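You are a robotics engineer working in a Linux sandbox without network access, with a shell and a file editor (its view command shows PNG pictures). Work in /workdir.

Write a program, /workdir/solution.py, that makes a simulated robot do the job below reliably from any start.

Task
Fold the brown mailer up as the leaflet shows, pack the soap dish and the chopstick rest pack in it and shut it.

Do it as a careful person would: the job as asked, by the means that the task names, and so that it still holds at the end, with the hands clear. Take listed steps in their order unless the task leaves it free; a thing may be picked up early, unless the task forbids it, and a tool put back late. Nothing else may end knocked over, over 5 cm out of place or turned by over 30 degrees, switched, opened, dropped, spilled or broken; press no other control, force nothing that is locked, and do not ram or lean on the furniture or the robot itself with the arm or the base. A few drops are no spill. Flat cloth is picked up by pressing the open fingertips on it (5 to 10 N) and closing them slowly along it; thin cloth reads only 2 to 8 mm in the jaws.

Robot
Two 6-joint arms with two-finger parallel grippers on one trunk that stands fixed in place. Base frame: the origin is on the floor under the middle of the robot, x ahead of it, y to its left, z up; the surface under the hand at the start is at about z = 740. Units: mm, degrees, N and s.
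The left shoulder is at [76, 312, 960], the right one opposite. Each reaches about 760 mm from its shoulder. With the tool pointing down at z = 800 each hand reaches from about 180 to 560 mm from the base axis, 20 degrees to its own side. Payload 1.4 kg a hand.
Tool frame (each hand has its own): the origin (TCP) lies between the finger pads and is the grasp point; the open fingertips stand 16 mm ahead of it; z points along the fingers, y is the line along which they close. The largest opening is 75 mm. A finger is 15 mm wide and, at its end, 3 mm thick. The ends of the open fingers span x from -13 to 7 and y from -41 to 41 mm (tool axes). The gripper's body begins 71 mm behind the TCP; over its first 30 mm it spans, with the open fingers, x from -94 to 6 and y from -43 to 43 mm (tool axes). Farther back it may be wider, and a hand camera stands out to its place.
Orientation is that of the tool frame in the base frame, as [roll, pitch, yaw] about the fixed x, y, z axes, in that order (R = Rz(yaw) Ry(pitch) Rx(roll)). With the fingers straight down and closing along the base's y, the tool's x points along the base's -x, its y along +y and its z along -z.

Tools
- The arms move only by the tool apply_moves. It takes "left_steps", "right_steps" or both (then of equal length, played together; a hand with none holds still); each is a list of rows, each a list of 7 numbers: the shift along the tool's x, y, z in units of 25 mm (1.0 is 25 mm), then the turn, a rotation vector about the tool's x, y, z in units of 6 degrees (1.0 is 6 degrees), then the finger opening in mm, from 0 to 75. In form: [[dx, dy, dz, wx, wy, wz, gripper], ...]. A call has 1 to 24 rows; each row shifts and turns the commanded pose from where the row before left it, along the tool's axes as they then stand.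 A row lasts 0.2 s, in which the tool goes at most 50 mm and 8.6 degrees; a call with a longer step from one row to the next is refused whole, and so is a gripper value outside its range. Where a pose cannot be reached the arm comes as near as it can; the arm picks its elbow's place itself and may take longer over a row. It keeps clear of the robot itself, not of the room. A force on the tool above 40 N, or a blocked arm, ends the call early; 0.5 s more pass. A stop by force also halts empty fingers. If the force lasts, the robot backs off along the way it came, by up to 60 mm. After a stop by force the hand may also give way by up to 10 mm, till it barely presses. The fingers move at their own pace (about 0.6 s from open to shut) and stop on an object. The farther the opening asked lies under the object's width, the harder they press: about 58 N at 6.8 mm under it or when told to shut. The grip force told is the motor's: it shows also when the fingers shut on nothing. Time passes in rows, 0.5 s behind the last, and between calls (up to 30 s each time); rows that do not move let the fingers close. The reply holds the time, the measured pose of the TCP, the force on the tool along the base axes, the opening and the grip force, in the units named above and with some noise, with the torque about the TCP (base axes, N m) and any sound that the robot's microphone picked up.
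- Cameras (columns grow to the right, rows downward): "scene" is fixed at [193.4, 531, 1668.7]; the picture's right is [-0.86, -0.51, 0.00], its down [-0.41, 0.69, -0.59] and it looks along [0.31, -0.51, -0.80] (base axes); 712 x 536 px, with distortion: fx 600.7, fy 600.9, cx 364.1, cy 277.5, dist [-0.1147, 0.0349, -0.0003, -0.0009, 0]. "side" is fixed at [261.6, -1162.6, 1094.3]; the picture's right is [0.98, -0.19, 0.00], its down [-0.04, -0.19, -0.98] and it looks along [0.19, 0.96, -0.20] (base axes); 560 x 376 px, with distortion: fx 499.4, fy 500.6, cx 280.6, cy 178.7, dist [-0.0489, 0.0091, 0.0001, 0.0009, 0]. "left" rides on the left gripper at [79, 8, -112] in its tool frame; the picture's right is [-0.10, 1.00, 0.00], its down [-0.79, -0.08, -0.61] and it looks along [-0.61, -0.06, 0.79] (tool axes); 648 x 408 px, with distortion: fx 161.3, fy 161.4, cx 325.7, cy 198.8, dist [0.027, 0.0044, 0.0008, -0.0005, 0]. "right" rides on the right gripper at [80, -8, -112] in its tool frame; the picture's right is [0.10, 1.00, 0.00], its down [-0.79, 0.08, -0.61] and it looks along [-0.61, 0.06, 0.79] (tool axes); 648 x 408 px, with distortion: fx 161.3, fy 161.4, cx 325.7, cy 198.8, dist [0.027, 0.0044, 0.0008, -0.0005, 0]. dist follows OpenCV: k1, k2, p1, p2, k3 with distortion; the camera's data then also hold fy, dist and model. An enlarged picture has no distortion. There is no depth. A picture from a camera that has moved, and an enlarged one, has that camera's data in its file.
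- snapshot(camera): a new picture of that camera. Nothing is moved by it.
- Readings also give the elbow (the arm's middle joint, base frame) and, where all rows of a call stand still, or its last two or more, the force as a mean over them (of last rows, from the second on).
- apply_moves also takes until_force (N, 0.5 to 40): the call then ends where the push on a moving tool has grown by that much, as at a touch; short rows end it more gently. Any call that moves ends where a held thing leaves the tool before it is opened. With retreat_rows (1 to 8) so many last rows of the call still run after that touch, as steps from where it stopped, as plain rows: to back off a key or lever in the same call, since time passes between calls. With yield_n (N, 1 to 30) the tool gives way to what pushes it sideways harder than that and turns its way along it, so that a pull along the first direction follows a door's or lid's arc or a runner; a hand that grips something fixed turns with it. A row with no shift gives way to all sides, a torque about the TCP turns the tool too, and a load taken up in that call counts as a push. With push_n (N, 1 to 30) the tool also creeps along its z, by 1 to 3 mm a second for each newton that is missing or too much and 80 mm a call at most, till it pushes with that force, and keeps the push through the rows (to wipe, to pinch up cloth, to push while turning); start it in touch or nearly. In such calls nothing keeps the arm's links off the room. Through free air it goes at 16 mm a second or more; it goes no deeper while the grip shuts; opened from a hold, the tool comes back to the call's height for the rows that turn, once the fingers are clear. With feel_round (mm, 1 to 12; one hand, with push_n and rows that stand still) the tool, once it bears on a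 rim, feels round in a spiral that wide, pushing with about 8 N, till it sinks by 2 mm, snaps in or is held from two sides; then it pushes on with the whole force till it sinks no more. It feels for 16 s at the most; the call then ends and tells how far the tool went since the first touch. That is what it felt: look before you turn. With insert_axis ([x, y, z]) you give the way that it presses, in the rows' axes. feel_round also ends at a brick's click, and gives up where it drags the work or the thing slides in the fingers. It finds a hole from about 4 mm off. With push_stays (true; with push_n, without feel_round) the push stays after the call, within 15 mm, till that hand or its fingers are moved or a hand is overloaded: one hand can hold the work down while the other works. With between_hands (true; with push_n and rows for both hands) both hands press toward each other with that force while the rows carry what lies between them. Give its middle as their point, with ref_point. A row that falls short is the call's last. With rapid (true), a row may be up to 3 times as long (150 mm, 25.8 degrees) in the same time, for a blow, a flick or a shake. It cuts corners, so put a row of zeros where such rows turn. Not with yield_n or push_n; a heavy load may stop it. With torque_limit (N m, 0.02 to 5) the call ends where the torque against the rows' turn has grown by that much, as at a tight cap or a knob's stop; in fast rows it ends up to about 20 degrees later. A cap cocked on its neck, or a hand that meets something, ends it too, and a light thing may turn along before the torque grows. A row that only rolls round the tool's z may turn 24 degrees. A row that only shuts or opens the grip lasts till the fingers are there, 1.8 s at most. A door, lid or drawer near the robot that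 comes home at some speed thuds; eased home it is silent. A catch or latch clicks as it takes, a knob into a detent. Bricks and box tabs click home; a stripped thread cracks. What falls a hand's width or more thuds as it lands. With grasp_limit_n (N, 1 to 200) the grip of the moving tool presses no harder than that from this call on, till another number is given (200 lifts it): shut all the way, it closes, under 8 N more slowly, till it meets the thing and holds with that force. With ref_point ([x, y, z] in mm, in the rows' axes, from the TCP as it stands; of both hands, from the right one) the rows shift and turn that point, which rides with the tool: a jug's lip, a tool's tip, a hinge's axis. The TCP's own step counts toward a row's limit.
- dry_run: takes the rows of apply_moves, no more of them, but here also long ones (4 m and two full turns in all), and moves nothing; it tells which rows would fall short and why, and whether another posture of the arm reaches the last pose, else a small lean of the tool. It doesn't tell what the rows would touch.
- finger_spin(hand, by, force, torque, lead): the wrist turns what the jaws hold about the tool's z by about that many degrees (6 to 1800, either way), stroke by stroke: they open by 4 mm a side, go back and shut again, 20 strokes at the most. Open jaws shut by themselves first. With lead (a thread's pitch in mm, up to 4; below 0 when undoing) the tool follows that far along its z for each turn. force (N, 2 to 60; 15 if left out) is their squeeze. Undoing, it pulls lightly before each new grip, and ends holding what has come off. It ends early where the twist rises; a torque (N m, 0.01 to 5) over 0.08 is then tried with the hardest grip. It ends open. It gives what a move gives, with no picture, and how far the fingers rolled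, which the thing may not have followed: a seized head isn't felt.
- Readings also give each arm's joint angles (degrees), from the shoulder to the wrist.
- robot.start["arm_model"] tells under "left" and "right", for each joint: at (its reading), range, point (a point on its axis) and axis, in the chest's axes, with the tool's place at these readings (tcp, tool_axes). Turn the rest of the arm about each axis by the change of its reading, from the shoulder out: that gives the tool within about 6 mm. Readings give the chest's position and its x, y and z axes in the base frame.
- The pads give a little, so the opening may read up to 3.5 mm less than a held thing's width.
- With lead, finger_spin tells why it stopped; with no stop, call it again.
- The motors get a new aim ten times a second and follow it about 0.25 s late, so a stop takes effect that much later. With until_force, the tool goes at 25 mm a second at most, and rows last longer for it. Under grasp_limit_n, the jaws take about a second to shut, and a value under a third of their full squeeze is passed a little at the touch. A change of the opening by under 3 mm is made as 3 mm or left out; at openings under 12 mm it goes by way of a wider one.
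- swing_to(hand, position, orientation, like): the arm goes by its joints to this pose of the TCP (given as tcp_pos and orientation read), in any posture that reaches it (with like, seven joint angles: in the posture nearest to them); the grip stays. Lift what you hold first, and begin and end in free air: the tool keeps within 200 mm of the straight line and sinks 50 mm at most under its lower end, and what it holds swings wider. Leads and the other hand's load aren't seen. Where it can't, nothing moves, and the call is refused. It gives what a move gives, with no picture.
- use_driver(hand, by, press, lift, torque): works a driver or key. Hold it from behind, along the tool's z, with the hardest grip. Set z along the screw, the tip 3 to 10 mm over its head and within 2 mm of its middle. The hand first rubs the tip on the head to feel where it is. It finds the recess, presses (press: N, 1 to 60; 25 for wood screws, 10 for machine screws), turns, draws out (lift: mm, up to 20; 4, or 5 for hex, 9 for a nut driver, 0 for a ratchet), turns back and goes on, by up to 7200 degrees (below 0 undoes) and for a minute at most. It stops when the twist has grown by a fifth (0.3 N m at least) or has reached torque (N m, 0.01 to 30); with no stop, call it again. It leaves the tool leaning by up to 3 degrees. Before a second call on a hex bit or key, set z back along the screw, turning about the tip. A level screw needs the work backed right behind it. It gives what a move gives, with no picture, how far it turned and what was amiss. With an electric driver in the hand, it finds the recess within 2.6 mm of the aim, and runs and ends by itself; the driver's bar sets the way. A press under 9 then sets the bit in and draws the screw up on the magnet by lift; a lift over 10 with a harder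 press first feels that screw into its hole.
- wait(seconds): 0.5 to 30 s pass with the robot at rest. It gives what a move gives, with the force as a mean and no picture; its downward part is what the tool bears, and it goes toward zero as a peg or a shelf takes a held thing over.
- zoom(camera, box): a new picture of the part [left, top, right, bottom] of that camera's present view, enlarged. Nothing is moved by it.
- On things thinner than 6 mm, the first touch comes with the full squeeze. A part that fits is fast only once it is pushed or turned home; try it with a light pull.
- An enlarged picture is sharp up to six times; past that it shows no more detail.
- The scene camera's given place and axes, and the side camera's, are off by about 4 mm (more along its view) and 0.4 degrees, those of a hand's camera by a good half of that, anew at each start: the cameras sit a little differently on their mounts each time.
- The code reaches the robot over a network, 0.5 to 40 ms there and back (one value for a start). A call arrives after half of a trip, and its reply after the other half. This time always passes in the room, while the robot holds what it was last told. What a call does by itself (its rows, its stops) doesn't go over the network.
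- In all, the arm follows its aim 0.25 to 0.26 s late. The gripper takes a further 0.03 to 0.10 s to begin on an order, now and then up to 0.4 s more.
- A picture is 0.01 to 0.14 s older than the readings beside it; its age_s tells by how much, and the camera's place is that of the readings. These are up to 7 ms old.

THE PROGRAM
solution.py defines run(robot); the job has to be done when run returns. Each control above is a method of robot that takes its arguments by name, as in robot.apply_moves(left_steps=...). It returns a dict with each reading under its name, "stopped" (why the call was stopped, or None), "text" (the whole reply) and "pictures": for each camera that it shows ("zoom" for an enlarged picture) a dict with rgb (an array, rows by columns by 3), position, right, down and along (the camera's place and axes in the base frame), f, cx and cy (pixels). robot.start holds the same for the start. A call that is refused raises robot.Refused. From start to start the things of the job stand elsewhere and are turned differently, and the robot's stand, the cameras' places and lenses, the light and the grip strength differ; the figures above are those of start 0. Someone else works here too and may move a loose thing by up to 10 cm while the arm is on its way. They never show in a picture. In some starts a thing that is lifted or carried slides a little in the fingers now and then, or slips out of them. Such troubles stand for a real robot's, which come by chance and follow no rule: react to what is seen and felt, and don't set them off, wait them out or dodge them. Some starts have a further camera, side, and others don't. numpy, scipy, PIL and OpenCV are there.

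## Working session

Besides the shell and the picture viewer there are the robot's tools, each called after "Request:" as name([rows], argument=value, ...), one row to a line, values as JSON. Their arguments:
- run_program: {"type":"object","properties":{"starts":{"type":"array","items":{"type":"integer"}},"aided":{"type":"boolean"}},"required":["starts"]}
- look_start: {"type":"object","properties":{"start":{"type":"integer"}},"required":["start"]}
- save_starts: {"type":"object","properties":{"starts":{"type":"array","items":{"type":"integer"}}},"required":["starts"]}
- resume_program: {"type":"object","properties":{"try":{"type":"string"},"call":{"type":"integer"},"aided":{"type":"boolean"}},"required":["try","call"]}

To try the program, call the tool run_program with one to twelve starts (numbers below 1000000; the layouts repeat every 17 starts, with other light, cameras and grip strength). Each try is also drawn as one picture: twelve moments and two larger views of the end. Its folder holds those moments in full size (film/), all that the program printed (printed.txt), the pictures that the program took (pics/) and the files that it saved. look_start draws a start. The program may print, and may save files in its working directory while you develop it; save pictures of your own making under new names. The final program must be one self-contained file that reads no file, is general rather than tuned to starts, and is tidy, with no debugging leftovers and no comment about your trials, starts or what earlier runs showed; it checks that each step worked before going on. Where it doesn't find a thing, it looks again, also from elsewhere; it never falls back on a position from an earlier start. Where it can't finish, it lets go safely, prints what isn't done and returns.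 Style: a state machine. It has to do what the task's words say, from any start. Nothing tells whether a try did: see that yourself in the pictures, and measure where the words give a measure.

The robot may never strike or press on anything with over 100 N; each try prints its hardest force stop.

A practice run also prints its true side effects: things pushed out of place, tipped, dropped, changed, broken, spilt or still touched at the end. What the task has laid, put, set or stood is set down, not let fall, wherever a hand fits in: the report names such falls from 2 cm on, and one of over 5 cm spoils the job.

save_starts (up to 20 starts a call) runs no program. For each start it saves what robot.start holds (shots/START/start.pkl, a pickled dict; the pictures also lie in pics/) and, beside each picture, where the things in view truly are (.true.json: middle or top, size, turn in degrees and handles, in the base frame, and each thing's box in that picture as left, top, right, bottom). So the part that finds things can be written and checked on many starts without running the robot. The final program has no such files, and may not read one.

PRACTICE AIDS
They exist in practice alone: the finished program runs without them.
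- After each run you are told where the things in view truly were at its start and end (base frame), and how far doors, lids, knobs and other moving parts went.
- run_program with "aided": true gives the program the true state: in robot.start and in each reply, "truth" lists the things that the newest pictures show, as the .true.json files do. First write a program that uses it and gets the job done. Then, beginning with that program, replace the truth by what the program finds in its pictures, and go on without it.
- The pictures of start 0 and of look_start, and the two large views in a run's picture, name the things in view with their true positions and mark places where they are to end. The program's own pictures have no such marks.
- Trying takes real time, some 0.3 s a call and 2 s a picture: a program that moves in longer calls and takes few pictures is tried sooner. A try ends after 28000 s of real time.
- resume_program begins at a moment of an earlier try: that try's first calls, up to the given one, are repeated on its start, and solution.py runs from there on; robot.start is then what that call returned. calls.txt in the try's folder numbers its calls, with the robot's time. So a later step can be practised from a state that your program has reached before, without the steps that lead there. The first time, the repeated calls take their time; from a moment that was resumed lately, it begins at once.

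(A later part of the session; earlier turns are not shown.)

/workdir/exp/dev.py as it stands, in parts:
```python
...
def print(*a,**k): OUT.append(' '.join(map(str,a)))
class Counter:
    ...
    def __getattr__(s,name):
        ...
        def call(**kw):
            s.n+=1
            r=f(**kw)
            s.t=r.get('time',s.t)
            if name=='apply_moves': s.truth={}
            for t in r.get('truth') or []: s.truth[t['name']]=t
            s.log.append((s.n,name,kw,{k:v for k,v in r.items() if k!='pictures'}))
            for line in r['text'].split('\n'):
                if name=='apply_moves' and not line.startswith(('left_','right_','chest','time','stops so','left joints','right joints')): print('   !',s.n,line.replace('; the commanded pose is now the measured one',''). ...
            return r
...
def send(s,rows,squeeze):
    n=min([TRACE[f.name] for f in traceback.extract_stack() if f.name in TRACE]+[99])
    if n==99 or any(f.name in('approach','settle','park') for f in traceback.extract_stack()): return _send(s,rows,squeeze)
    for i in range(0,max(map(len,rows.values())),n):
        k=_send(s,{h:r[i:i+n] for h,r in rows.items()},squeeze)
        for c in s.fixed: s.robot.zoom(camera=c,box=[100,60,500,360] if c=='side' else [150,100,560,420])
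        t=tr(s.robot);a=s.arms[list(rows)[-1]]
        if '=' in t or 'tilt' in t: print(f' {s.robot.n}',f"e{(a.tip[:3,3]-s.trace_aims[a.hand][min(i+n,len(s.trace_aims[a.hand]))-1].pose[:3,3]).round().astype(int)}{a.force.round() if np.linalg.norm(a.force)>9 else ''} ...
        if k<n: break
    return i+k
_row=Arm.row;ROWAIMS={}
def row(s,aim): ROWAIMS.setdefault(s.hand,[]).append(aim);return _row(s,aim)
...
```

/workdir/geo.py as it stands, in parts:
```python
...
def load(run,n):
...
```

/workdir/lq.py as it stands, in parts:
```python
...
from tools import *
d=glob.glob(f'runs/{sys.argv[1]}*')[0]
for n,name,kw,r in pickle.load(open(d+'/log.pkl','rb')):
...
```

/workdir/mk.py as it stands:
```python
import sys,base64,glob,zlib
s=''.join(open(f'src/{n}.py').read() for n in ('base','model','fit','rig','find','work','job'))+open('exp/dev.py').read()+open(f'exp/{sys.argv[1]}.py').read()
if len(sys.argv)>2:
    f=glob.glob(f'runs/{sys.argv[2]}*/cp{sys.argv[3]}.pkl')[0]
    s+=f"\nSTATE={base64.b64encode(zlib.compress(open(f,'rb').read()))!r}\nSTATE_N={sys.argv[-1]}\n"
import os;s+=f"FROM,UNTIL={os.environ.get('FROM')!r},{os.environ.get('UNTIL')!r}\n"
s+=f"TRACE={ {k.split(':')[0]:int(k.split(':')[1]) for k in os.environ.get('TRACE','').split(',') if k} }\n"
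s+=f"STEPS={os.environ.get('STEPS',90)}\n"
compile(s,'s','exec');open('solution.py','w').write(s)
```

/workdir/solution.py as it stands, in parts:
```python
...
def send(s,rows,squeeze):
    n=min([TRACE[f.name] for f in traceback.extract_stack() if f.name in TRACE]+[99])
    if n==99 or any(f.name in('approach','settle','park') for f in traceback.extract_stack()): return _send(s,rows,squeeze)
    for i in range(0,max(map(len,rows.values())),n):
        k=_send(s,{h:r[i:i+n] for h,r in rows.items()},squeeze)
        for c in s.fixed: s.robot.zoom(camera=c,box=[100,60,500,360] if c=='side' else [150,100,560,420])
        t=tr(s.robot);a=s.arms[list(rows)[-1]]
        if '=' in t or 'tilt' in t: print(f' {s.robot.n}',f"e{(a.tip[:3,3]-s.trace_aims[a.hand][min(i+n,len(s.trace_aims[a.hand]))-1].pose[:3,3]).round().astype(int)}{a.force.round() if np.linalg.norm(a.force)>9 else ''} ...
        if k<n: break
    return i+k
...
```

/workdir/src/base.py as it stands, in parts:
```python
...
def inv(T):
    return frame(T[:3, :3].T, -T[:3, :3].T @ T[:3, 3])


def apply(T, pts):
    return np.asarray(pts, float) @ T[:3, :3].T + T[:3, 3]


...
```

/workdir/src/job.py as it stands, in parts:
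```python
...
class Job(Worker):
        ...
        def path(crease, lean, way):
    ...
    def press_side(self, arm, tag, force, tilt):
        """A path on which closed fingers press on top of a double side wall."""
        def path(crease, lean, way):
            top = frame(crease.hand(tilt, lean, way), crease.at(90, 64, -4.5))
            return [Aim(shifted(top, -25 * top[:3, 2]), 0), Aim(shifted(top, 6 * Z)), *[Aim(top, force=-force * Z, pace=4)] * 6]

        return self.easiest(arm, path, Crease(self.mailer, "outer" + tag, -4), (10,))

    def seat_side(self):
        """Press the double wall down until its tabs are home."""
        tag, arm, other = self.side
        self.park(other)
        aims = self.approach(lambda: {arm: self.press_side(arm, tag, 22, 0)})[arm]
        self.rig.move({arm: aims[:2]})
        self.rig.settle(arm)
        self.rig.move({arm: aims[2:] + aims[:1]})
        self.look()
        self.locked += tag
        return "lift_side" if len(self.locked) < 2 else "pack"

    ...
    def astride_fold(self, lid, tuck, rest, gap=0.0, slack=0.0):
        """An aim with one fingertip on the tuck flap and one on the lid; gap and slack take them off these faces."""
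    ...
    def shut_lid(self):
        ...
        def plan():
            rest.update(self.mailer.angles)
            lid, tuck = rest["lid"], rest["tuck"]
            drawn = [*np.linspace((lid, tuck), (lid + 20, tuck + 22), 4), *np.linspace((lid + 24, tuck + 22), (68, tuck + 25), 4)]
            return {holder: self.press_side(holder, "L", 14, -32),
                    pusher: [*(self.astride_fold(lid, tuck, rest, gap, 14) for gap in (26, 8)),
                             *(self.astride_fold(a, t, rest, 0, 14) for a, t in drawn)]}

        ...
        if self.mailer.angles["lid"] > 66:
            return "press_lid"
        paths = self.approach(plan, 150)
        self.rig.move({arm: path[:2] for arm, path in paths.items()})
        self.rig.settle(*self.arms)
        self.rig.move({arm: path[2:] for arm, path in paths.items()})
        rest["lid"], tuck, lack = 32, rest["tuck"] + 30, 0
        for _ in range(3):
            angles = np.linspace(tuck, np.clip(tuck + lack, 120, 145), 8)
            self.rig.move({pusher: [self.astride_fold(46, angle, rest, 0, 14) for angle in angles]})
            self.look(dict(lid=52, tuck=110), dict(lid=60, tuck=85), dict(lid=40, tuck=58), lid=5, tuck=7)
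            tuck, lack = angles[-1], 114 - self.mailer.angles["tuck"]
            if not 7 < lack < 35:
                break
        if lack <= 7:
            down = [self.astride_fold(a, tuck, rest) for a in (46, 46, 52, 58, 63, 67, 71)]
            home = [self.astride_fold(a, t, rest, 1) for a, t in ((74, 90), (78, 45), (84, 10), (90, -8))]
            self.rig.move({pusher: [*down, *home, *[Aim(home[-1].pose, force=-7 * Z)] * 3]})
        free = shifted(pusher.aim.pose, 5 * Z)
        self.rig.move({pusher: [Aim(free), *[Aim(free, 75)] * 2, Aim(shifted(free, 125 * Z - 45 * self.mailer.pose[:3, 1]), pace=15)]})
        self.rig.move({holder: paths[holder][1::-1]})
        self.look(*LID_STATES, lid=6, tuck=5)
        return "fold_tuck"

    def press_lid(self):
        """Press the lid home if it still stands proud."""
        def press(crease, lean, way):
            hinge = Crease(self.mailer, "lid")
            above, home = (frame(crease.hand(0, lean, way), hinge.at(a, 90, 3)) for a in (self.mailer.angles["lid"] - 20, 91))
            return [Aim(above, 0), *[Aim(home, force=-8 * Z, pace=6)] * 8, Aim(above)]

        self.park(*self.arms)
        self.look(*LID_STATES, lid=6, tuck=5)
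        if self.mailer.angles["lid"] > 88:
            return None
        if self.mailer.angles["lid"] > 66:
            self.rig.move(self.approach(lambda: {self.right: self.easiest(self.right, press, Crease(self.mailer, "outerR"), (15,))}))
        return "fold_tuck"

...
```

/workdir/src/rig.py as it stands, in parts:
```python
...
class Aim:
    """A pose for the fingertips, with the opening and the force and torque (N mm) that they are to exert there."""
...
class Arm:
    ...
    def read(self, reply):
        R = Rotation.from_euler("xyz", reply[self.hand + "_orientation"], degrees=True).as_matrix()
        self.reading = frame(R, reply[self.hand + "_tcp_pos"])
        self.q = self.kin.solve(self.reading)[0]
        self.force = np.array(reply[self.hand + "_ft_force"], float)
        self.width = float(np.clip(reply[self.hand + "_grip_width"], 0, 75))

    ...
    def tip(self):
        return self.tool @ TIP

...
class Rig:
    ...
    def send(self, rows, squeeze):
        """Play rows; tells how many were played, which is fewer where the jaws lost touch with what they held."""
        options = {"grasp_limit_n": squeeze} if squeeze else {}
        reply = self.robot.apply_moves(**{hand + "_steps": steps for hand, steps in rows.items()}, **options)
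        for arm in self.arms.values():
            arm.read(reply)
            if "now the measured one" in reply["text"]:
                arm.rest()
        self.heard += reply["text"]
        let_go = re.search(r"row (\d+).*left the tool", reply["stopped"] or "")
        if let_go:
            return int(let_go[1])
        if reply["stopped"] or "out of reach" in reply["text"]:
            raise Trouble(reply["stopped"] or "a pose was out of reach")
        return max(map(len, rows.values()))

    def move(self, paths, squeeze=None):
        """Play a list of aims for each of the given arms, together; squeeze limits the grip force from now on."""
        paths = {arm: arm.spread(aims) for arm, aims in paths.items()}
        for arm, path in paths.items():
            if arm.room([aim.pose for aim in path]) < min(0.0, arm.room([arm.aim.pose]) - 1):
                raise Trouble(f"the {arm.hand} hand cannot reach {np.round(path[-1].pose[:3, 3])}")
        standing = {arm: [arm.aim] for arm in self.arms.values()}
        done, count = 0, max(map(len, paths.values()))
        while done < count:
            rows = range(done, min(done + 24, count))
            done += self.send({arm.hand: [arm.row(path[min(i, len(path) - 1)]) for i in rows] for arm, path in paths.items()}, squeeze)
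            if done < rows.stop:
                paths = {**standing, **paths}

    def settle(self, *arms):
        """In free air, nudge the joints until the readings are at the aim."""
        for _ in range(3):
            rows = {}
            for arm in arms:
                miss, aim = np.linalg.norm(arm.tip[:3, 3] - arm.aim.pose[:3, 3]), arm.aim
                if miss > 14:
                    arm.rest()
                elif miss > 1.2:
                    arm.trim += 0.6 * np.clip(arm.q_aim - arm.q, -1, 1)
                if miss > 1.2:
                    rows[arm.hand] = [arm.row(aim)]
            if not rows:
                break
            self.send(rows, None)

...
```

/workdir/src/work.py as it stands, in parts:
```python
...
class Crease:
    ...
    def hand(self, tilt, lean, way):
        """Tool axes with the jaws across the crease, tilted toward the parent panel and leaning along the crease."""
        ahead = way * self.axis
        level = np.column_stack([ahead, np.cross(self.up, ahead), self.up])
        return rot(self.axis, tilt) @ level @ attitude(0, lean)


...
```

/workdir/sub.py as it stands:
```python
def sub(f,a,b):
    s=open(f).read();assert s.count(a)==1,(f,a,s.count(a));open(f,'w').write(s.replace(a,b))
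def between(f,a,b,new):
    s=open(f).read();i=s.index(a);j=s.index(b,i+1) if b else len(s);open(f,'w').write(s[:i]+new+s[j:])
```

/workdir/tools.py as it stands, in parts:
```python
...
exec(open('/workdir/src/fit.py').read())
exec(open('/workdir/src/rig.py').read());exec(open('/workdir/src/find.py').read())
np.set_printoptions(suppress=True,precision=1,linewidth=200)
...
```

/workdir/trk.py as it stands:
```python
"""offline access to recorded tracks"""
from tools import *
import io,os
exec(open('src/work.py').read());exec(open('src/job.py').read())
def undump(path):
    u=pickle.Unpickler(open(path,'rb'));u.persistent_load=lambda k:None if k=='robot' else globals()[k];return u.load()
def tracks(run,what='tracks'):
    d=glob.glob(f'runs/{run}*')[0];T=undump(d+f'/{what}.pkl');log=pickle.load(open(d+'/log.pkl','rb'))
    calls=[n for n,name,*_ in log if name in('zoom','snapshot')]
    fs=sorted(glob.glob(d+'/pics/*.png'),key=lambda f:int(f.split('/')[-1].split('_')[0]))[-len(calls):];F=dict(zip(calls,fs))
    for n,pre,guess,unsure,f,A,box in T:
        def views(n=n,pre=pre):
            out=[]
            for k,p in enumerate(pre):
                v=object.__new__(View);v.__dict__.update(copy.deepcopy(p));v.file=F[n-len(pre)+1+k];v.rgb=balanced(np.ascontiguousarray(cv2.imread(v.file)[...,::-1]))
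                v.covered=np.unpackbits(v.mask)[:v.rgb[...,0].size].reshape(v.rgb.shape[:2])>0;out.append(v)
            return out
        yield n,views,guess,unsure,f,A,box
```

Request:
resume_program(try="061_start0", call=648, aided=true)

```text
start 0: the program ran to its end; ended at 810 s after 89 calls; force stops 0; side effects: none; picture: runs/064_start0/film.png
truly, at the start (base frame, mm): brown mailer middle [444.0, 57.0, 741.0], turned -72.0 degrees; soap dish middle [617.0, 342.0, 749.0], turned -66.0 degrees; brown mailer inside top [448.0, 58.0, 743.0], turned -72.0 degrees; chopstick rest pack middle [515.0, -277.0, 748.0], turned -124.0 degrees; brown mailer right front ear middle [400.0, -85.0, 741.0], turned to -0.0 degrees (shut 90.0, open 0.0); brown mailer front wall middle [362.0, 29.0, 741.0], turned to 0.0 degrees (shut 90.0, open 0.0); brown mailer right outer wall middle [485.0, -65.0, 741.0], turned to -0.0 degrees (shut 90.0, open 0.0); brown mailer right wall top middle [495.0, -97.0, 741.0], turned to 0.0 degrees (shut 90.0, open 0.0); brown mailer right inner wall middle [506.0, -128.0, 741.0], turned to 0.0 degrees (shut 90.0, open 0.0); brown mailer left front ear middle [325.0, 144.0, 741.0], turned to -0.0 degrees (shut 90.0, open 0.0); brown mailer right back ear middle [564.0, -30.0, 741.0], turned to 0.0 degrees (shut 90.0, open 0.0); brown mailer back wall middle [528.0, 84.0, 741.0], turned to -0.0 degrees (shut 90.0, open 0.0); brown mailer left outer wall middle [404.0, 179.0, 741.0], turned to -0.0 degrees (shut 90.0, open 0.0); brown mailer left inner wall middle [383.0, 241.0, 741.0], turned to 0.0 degrees (shut 90.0, open 0.0); brown mailer left wall top middle [393.0, 210.0, 741.0], turned to 0.0 degrees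 (shut 90.0, open 0.0); brown mailer right lid wing middle [644.0, 8.0, 741.0], turned to 0.0 degrees (shut 90.0, open 0.0)
truly, at the end (base frame, mm): brown mailer middle [380.0, 3.0, 741.0], turned -84.0 degrees; soap dish middle [378.0, 38.0, 752.0], turned -177.0 degrees; chopstick rest pack middle [381.0, -31.0, 751.0], turned -177.0 degrees; brown mailer left wall top middle [371.0, 97.0, 801.0], turned to 91.1 degrees (shut 90.0, open 0.0); brown mailer left lid wing middle [372.0, 88.0, 777.0], turned to 93.3 degrees (shut 90.0, open 0.0); brown mailer left inner wall middle [371.0, 94.0, 772.0], turned to 88.2 degrees (shut 90.0, open 0.0); brown mailer left outer wall middle [370.0, 101.0, 772.0], turned to 89.5 degrees (shut 90.0, open 0.0); brown mailer lid middle [380.0, 3.0, 799.0], turned to 91.1 degrees (shut 90.0, open 0.0); brown mailer front wall middle [322.0, -3.0, 771.0], turned to 89.1 degrees (shut 90.0, open 0.0); brown mailer tuck flap middle [325.0, -3.0, 770.0], turned to 88.5 degrees (shut 90.0, open 0.0); brown mailer back wall middle [436.0, 8.0, 772.0], turned to 91.3 degrees (shut 90.0, open 0.0); brown mailer right wall top middle [389.0, -92.0, 801.0], turned to 93.2 degrees (shut 90.0, open 0.0); brown mailer right front ear middle [357.0, -95.0, 771.0], turned to 89.5 degrees (shut 90.0, open 0.0); brown mailer right lid wing middle [389.0, -84.0, 777.0], turned to 90.1 degrees (shut 90.0, open 0.0); brown mailer right inner wall middle [389.0, -88.0, 772.0], turned to 86.2 degrees (shut 90.0, open 0.0); brown mailer right outer wall middle [389.0, -95.0, 772.0], turned to 89.6 degrees (shut 90.0, open 0.0)
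truly, parts that move: brown mailer right front ear turns from 90 (shut) to 0 (open) degrees: -0 at the start, -0 to 89.5 on the way, 89.5 at the end; brown mailer front wall turns from 90 (shut) to 0 (open) degrees: 0 at the start, 0 to 89.5 on the way, 89.1 at the end; brown mailer right outer wall turns from 90 (shut) to 0 (open) degrees: -0 at the start, -0 to 89.6 on the way, 89.6 at the end; brown mailer right wall top turns from 90 (shut) to 0 (open) degrees: 0 at the start, 0 to 93.2 on the way, 93.2 at the end; brown mailer right inner wall turns from 90 (shut) to 0 (open) degrees: 0 at the start, 0 to 86.2 on the way, 86.2 at the end; brown mailer left front ear turns from 90 (shut) to 0 (open) degrees: -0 at the start, -0 to 90.1 on the way, 90.1 at the end; brown mailer right back ear turns from 90 (shut) to 0 (open) degrees: 0 at the start, 0 to 0 on the way, 0 at the end; brown mailer back wall turns from 90 (shut) to 0 (open) degrees: -0 at the start, -0 to 91.3 on the way, 91.3 at the end
real 82 ==recover 737
```

```bash
cd /workdir && ./p
```

```text
## 064_start0
==shut_lid 648  662 e[1 0 2]w75 lid=9 tuck=56
 665 e[2 -1 1]w75 lid=15 tuck=65
 668 e[0 0 0]w71 back=91 lid=22 tuck=71
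 671 e[0 0 0]w71 lid=30 tuck=73
 674 e[1 -1 -1]w71 lid=39 tuck=75
 677 e[1 -1 -1]w71 lid=48
 680 e[2 -3 -3]w71 lid=58
 683 e[1 -2 1]w71 lid=71
 686 e[-2 -3 -3]w68 lid=60
 689 e[-1 -3 -4]w65 lid=52 tuck=79
 692 e[-4 -3 -3]w58 lid=54 tuck=91
 695 e[-6 -4 -4]w55 back=90 tuck=96
[699] q.64.65.55.67 407,-3,-90
 702 e[-6 -8 -8]w50 tuck=102
 705 e[-8 -8 -9]w46 lid=56 tuck=107
[709] q.66.61.57.67.69 413,-3,-87
 ! 710 stopped in row 4 (right hand): the held thing left the tool
 712 e[-6 -6 -2]w30 lid=54 tuck=125
 715 e[-7 -6 1]w30 lid=62 tuck=123
 718 e[-2 -5 6]w53 lid=64 tuck=104
 721 e[0 -2 9]w65 lid=66
 724 e[3 -1 9]w68 back=91 lid=73 tuck=102
 727 e[1 -1 5]w68 lid=86 tuck=93
 730 e[-27 3 8][5 -3 18]w68 lid=91 tuck=88
 ! 737 right hand out of reach, approached as far as the arm can: row 2 (row 2: joint 4 at its end (1 is at the shoulder); short by 17.0
TROUBLE 737 a pose was out of reach shut_lid:1744 move:789
==recover 737
```

```bash
cd /workdir && cat > e.py <<'E'
from sub import *
sub('src/rig.py','''"""Play rows; tells how many were played, which is fewer where the jaws lost touch with what they held."""''','''"""Play rows. If the call ends early because the jaws lose touch with what they held, tells in which row."""''')
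sub('src/rig.py','''        return max(map(len, rows.values()))
''','''        return None
''')
between('src/rig.py','''            done += self.send(''','''    def settle''','''            cut = self.send({arm.hand: [arm.row(path[min(i, len(path) - 1)]) for i in rows] for arm, path in paths.items()}, squeeze)
            done += cut or len(rows)
            if cut:
                paths, count = {**standing, **paths}, max(count, done + 1)

''')
sub('exp/dev.py','''        if k<n: break
    return i+k''','''        if k: return i+k''')
sub('src/job.py','self.press_side(holder, "L", 14, -32)','self.press_side(holder, "L", 19, -32)')
sub('src/job.py','np.clip(tuck + lack, 120, 145)','np.clip(tuck + lack, 128, 150)')
sub('src/job.py','''down = [self.astride_fold(a, tuck, rest) for a in (46, 46, 52, 58, 63, 67, 71)]''','''down = [self.astride_fold(a, t, rest) for a, t in np.linspace((46, tuck), (75, (tuck + 112) / 2), 6)]''')
sub('src/job.py','''((74, 90), (78, 45), (84, 10), (90, -8))''','''((77, 90), (80, 45), (84, 10), (90, -8))''')
sub('src/job.py','''[*down, *home,''','''[down[0], *down, *home,''')
E
python3 e.py; FROM=shut_lid STEPS=2 python3 mk.py dr2 && PANEL="front" python3 dry.py;  FROM=shut_lid STEPS=4 TRACE=shut_lid:5 python3 mk.py all 061_start0 648
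```

```text
dry done 28 s
```

Request:
resume_program(try="061_start0", call=648, aided=true)

```text
start 0: the program ran to its end; ended at 811 s after 87 calls; force stops 0; side effects: none; picture: runs/065_start0/film.png
truly, at the start (base frame, mm): brown mailer middle [444.0, 57.0, 741.0], turned -72.0 degrees; soap dish middle [617.0, 342.0, 749.0], turned -66.0 degrees; brown mailer inside top [448.0, 58.0, 743.0], turned -72.0 degrees; chopstick rest pack middle [515.0, -277.0, 748.0], turned -124.0 degrees; brown mailer right front ear middle [400.0, -85.0, 741.0], turned to -0.0 degrees (shut 90.0, open 0.0); brown mailer front wall middle [362.0, 29.0, 741.0], turned to 0.0 degrees (shut 90.0, open 0.0); brown mailer right outer wall middle [485.0, -65.0, 741.0], turned to -0.0 degrees (shut 90.0, open 0.0); brown mailer right wall top middle [495.0, -97.0, 741.0], turned to 0.0 degrees (shut 90.0, open 0.0); brown mailer right inner wall middle [506.0, -128.0, 741.0], turned to 0.0 degrees (shut 90.0, open 0.0); brown mailer left front ear middle [325.0, 144.0, 741.0], turned to -0.0 degrees (shut 90.0, open 0.0); brown mailer right back ear middle [564.0, -30.0, 741.0], turned to 0.0 degrees (shut 90.0, open 0.0); brown mailer back wall middle [528.0, 84.0, 741.0], turned to -0.0 degrees (shut 90.0, open 0.0); brown mailer left outer wall middle [404.0, 179.0, 741.0], turned to -0.0 degrees (shut 90.0, open 0.0); brown mailer left inner wall middle [383.0, 241.0, 741.0], turned to 0.0 degrees (shut 90.0, open 0.0); brown mailer left wall top middle [393.0, 210.0, 741.0], turned to 0.0 degrees (shut 90.0, open 0.0); brown mailer right lid wing middle [644.0, 8.0, 741.0], turned to 0.0 degrees (shut 90.0, open 0.0)
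truly, at the end (base frame, mm): brown mailer middle [407.0, -3.0, 741.0], turned -90.0 degrees; brown mailer left wall top middle [407.0, 92.0, 801.0], turned to 91.1 degrees (shut 90.0, open 0.0); brown mailer right wall top middle [408.0, -98.0, 801.0], turned to 93.2 degrees (shut 90.0, open 0.0); brown mailer left outer wall middle [407.0, 95.0, 772.0], turned to 89.6 degrees (shut 90.0, open 0.0); brown mailer right outer wall middle [408.0, -102.0, 772.0], turned to 89.6 degrees (shut 90.0, open 0.0); brown mailer left inner wall middle [407.0, 88.0, 772.0], turned to 88.2 degrees (shut 90.0, open 0.0); brown mailer left lid wing middle [407.0, 83.0, 777.0], turned to 93.4 degrees (shut 90.0, open 0.0); brown mailer right inner wall middle [408.0, -95.0, 772.0], turned to 86.2 degrees (shut 90.0, open 0.0); brown mailer right lid wing middle [408.0, -90.0, 777.0], turned to 90.2 degrees (shut 90.0, open 0.0); brown mailer lid middle [408.0, -3.0, 799.0], turned to 91.2 degrees (shut 90.0, open 0.0); brown mailer front wall middle [349.0, -3.0, 771.0], turned to 89.3 degrees (shut 90.0, open 0.0); brown mailer tuck flap middle [352.0, -3.0, 770.0], turned to 88.3 degrees (shut 90.0, open 0.0)
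truly, parts that move: brown mailer right front ear turns from 90 (shut) to 0 (open) degrees: -0 at the start, -0 to 89.5 on the way, 89.5 at the end; brown mailer front wall turns from 90 (shut) to 0 (open) degrees: 0 at the start, 0 to 89.5 on the way, 89.3 at the end; brown mailer right outer wall turns from 90 (shut) to 0 (open) degrees: -0 at the start, -0 to 89.6 on the way, 89.6 at the end; brown mailer right wall top turns from 90 (shut) to 0 (open) degrees: 0 at the start, 0 to 93.2 on the way, 93.2 at the end; brown mailer right inner wall turns from 90 (shut) to 0 (open) degrees: 0 at the start, 0 to 86.2 on the way, 86.2 at the end; brown mailer left front ear turns from 90 (shut) to 0 (open) degrees: -0 at the start, -0 to 90.1 on the way, 89.9 at the end; brown mailer right back ear turns from 90 (shut) to 0 (open) degrees: 0 at the start, 0 to 0 on the way, 0 at the end; brown mailer back wall turns from 90 (shut) to 0 (open) degrees: -0 at the start, -0 to 91.3 on the way, 91.1 at the end
real 80 ==None 735
```

```bash
cd /workdir && ./p | tail -n +8
```

```text
 680 e[1 -3 1]w71 lid=69
 683 e[-3 -3 -2]w68 lid=56
 686 e[-3 -3 -3]w60 lid=51 tuck=91
 689 e[-6 -4 -5]w49 back=89 lid=53 tuck=108
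[693] q.73.61.61 407,-3,-90
 696 e[-2 -5 -4]w36 lid=60 tuck=118
 699 e[0 -6 -2]w37 lid=72
 702 e[5 -2 4]w53 tuck=102
 705 e[4 -2 2]w69 lid=77 tuck=100
 708 e[6 -2 2]w66 back=91 lid=87 tuck=93
 711 e[5 -2 -4]w66 lid=91 tuck=88
[730] q.80.69.55 407,-3,-90
==press_lid 730 [735] q.77.67.55 407,-3,-90
==None 735
```

```bash
cd /workdir && cp -r src src_065 && rm -r src_060; cat > lt.py <<'E'
#!/usr/bin/env python3
"""tips in the mailer's frame: lt.py run lo hi"""
import sys
from trk import *
np.set_printoptions(precision=0)
d=glob.glob(f'runs/{sys.argv[1]}*')[0];job=undump(max(glob.glob(d+'/cp*.pkl'),key=lambda f:int(f.split('cp')[-1][:-4])))[0];T=undump(d+'/tracks.pkl')
for n,name,kw,r in pickle.load(open(d+'/log.pkl','rb')):
    if name=='apply_moves' and int(sys.argv[2])<=n<=int(sys.argv[3]):
        P=([job.mailer]+[t[4] for t in T if t[0]<n])[-1].pose;s=str(n)
        for a in job.arms:
            a.read(r)
            if a.hand+'_steps' in kw or np.linalg.norm(a.force)>8: s+=f" {a.hand[0]}{len(kw.get(a.hand+'_steps',[]))} {apply(inv(P),a.tip[:3,3])} F{a.force@P[:3,:3]} w{a.width:.0f} g{r[a.hand+'_grasp_force']:.0f}"
        print(re.sub(' +',' ',s.replace('.','')).replace('[ ','['),*[l[:60] for l in r['text'].split('\n') if not l.startswith(('left','right','chest','time','stops so'))])
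E
chmod +x lt.py; for r in 061_start15 061_start0; do for c in $(grep -o 'seat_side [0-9]*' runs/$r/out.txt | cut -d' ' -f2); do ./lt.py $r $c $((c+12)) | tail -3; done; done
```

```text
440 r1 [93 -4 70] F[0 -2 -0] w0 g34
441 r1 [93 -4 70] F[-0 0 0] w0 g35
442 r21 [92 -7 92] F[-0 -0 -2] w0 g35
554 l1 [-93 -6 67] F[-1 -2 0] w0 g34
555 l1 [-93 -5 70] F[-2 -3 -0] w0 g34
556 l21 [-94 -8 89] F[1 1 -0] w0 g35
402 r1 [94 -5 71] F[1 -2 0] w0 g40
403 r1 [93 -6 70] F[1 -2 -0] w0 g40
404 r21 [93 -6 92] F[0 -0 -1] w0 g40
511 l1 [-96 -6 70] F[-1 -1 0] w0 g42
512 l1 [-94 -4 72] F[-1 -2 0] w0 g42
513 l21 [-94 -6 94] F[-0 0 -1] w0 g41
```

```bash
cd /workdir && FROM=seat_side STEPS=1 TRACE=seat_side:3 python3 mk.py all 061_start15 431; sed -i "s/if '=' in t or 'tilt' in t: print/if 1: print/" solution.py
```

```text
(no output)
```

Request:
resume_program(try="061_start15", call=431, aided=true)

```text
start 15: the program ran to its end; ended at 556 s after 37 calls; force stops 0; side effects: none; picture: runs/066_start15/film.png
truly, at the start (base frame, mm): brown mailer middle [308.0, -14.0, 741.0], turned -83.0 degrees; soap dish middle [432.0, 314.0, 749.0], turned 18.0 degrees; brown mailer inside top [312.0, -13.0, 743.0], turned -83.0 degrees; chopstick rest pack middle [316.0, -324.0, 748.0], turned 71.0 degrees; brown mailer right outer wall middle [323.0, -141.0, 741.0], turned to -0.0 degrees (shut 90.0, open 0.0); brown mailer left outer wall middle [292.0, 114.0, 741.0], turned to -0.0 degrees (shut 90.0, open 0.0); brown mailer right wall top middle [328.0, -174.0, 741.0], turned to 0.0 degrees (shut 90.0, open 0.0); brown mailer left front ear middle [208.0, 95.0, 741.0], turned to -0.0 degrees (shut 90.0, open 0.0); brown mailer right front ear middle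 [237.0, -144.0, 741.0], turned to -0.0 degrees (shut 90.0, open 0.0); brown mailer left wall top middle [288.0, 147.0, 741.0], turned to 0.0 degrees (shut 90.0, open 0.0); brown mailer right inner wall middle [332.0, -207.0, 741.0], turned to 0.0 degrees (shut 90.0, open 0.0); brown mailer left inner wall middle [284.0, 179.0, 741.0], turned to 0.0 degrees (shut 90.0, open 0.0); brown mailer right back ear middle [408.0, -123.0, 741.0], turned to 0.0 degrees (shut 90.0, open 0.0); brown mailer front wall middle [221.0, -24.0, 741.0], turned to 0.0 degrees (shut 90.0, open 0.0); brown mailer left back ear middle [379.0, 116.0, 741.0], turned to 0.0 degrees (shut 90.0, open 0.0); brown mailer back wall middle [395.0, -3.0, 741.0], turned to -0.0 degrees (shut 90.0, open 0.0)
truly, at the end (base frame, mm): brown mailer middle [422.0, -24.0, 741.0], turned -89.0 degrees; soap dish middle [387.0, 454.0, 749.0], turned -1.0 degrees; brown mailer inside top [426.0, -24.0, 743.0], turned -89.0 degrees; chopstick rest pack middle [316.0, -324.0, 748.0], turned 71.0 degrees; brown mailer right wall top middle [424.0, -119.0, 802.0], turned to 90.4 degrees (shut 90.0, open 0.0); brown mailer right inner wall middle [424.0, -115.0, 772.0], turned to 88.9 degrees (shut 90.0, open 0.0); brown mailer right outer wall middle [424.0, -123.0, 772.0], turned to 89.5 degrees (shut 90.0, open 0.0); brown mailer right front ear middle [391.0, -120.0, 771.0], turned to 89.7 degrees (shut 90.0, open 0.0); brown mailer right lid wing middle [500.0, -132.0, 855.0], turned to -0.1 degrees (shut 90.0, open 0.0); brown mailer right back ear middle [455.0, -119.0, 770.0], turned to 89.5 degrees (shut 90.0, open 0.0); brown mailer lid middle [498.0, -23.0, 854.0], turned to -19.7 degrees (shut 90.0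, open 0.0); brown mailer front wall middle [364.0, -25.0, 771.0], turned to 88.0 degrees (shut 90.0, open 0.0); brown mailer back wall middle [479.0, -23.0, 772.0], turned to 90.5 degrees (shut 90.0, open 0.0); brown mailer tuck flap middle [511.0, -23.0, 933.0], turned to 29.4 degrees (shut 90.0, open 0.0); brown mailer left lid wing middle [496.0, 86.0, 855.0], turned to -0.1 degrees (shut 90.0, open 0.0); brown mailer left front ear middle [356.0, 95.0, 770.0], turned to -12.2 degrees (shut 90.0, open 0.0)
truly, parts that move: brown mailer right outer wall turns from 90 (shut) to 0 (open) degrees: -0 at the start, -0.1 to 90.5 on the way, 89.5 at the end; brown mailer left outer wall turns from 90 (shut) to 0 (open) degrees: -0 at the start, -0 to 0.1 on the way, 0 at the end; brown mailer right wall top turns from 90 (shut) to 0 (open) degrees: 0 at the start, 0 to 97.9 on the way, 90.4 at the end; brown mailer left front ear turns from 90 (shut) to 0 (open) degrees: -0 at the start, -26.8 to -0 on the way, -12.2 at the end; brown mailer right front ear turns from 90 (shut) to 0 (open) degrees: -0 at the start, -26.8 to 171.9 on the way, 89.7 at the end; brown mailer left wall top turns from 90 (shut) to 0 (open) degrees: 0 at the start, 0 to 0 on the way, -0 at the end; brown mailer right inner wall turns from 90 (shut) to 0 (open) degrees: 0 at the start, 0 to 108.4 on the way, 88.9 at the end; brown mailer left inner wall turns from 90 (shut) to 0 (open) degrees: 0 at the start, 0 to 0 on the way, -0 at the end
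real 25 ==lift_side 468
```

```bash
cd /workdir && ./p; ./lt.py 066 440 470;  ./lt.py 061_start15 420 431
```

```text
## 066_start15
==seat_side 431 [437] q.84 422,-24,-89 back=90 beR=90 feR=90 innerR=98 outerR=90 topR=82
 440 e[-4 -2 -1]w0
 446 e[-3 -2 -7]w0
 449 e[-5 1 -5][2 1 17]w0 innerR=94 topR=85
 452 e[-5 0 -5][-1 -0 22]w0 innerR=89 topR=90
 455 e[-5 0 -5][-1 -0 22]w0
 458 e[-3 -1 -10][-2 -1 10]w0
 461 e[-11 -6 -16]w0
 464 e[1 0 1]w0
==lift_side 468
441 r1 [95 -7 70] F[2 -4 0] w0 g35
442 r1 [94 -4 71] F[-0 0 -0] w0 g35
443 r1 [94 -4 71] F[0 -1 1] w0 g35
444 r3 [95 -7 63] F[-1 3 7] w0 g35
447 r3 [93 -9 62] F[-1 2 17] w0 g35
450 r3 [93 -9 61] F[0 -1 22] w0 g35
453 r3 [94 -9 61] F[0 -1 22] w0 g35
456 r3 [95 -8 62] F[1 -2 9] w0 g35
459 r3 [99 -18 65] F[-3 4 -0] w0 g34
462 r3 [94 -8 91] F[2 -4 -1] w0 g34
420 l0 [-26 -7 4] F[-3 -2 16] w0 g40 r1 [176 -6 57] F[-1 -2 0] w38 g0
421 l0 [-26 -7 4] F[-3 -2 15] w0 g39 r1 [174 -6 57] F[1 -4 0] w38 g0
422 l0 [-26 -7 4] F[-3 -2 15] w0 g39 r1 [175 -4 59] F[-1 2 0] w38 g0
423 l0 [-26 -7 4] F[-4 -2 16] w0 g39 r24 [94 -17 35] F[-0 -2 3] w38 g0
424 l0 [-26 -7 4] F[-4 -2 16] w0 g40 r10 [81 -8 9] F[1 -0 2] w38 g1
425 l0 [-26 -7 4] F[-3 -2 14] w0 g39 r6 [95 -8 10] F[-0 1 0] w9 g41
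426 l0 [-25 -7 4] F[-3 -2 14] w0 g39 r10 [96 -11 8] F[0 1 0] w10 g2
427 l0 [-25 -7 4] F[-3 -1 15] w0 g39 r2 [96 -9 9] F[-1 -0 -0] w14 g0
428 l0 [-25 -7 4] F[-2 -1 14] w0 g39 r6 [96 -9 9] F[1 0 0] w9 g51 heard: click, click
429 l0 [-25 -7 4] F[-4 -2 15] w0 g39 r10 [97 -11 7] F[1 -0 0] w10 g2
430 l0 [-25 -7 4] F[-4 -1 15] w0 g40 r10 [93 -39 90] F[-0 -0 -1] w26 g0
431 l7 [-26 -7 34] F[-0 1 -2] w0 g39
```

```bash
cd /workdir && cat > e.py <<'E'
from sub import *
sub('src/job.py','self.press_side(arm, tag, 22, 0)','self.press_side(arm, tag, 25, 0)')
sub('src/job.py','self.rig.move({arm: aims[2:] + aims[:1]})','self.rig.move({arm: 2 * aims[2:] + [Aim(aims[-1].pose), aims[0]]})')
E
python3 e.py; cat > q <<'E'
#!/usr/bin/env python3
"""terse: q [run]"""
import sys,glob,re
ds=sorted(glob.glob('runs/*'));k=sys.argv[1] if len(sys.argv)>1 else ds[-1][5:8]
for d in sorted(glob.glob(f'runs/{k}*')):
    out=[];state='';cnt=0;shown=False;A={}
    for l in open(d+'/out.txt').read().split('\n'):
        l=re.sub(r' +',' ',l).replace('[ ','[').strip();A.update(re.findall(r'(\w+)=(-?\d+)',l))
        if l.startswith('=='):
            if cnt>4: out.append(f'({state} x{cnt})')
            state=l[2:];cnt=0;shown=False;continue
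        cnt+=l.startswith('[')
        big=[b for b,x,y in re.findall(r'(\w+:(-?\d+)/(-?\d+))',l) if abs(int(x)-int(y))>(9 if b[0]!='k' else 14)]
        if re.search(r'TROUBLE|EXC|None|! \d+ (?!heard: click)|tilt|\] (soap|chop)',l) or big:
            if big: l=l.split(' ')[0]+' '+' '.join(big)
            out.append((f'<{state}> ' if not shown else '')+l[:120]);shown=True
    if len(out)>14: out=out[:11]+['...']+out[-2:]
    print('##',d[5:],'END',state,*[f'{k}={A.get(k)}' for k in('lid','topR','topL')]);print(' | '.join(out))
E
chmod +x q; python3 mk.py all
```

```text
(no output)
```

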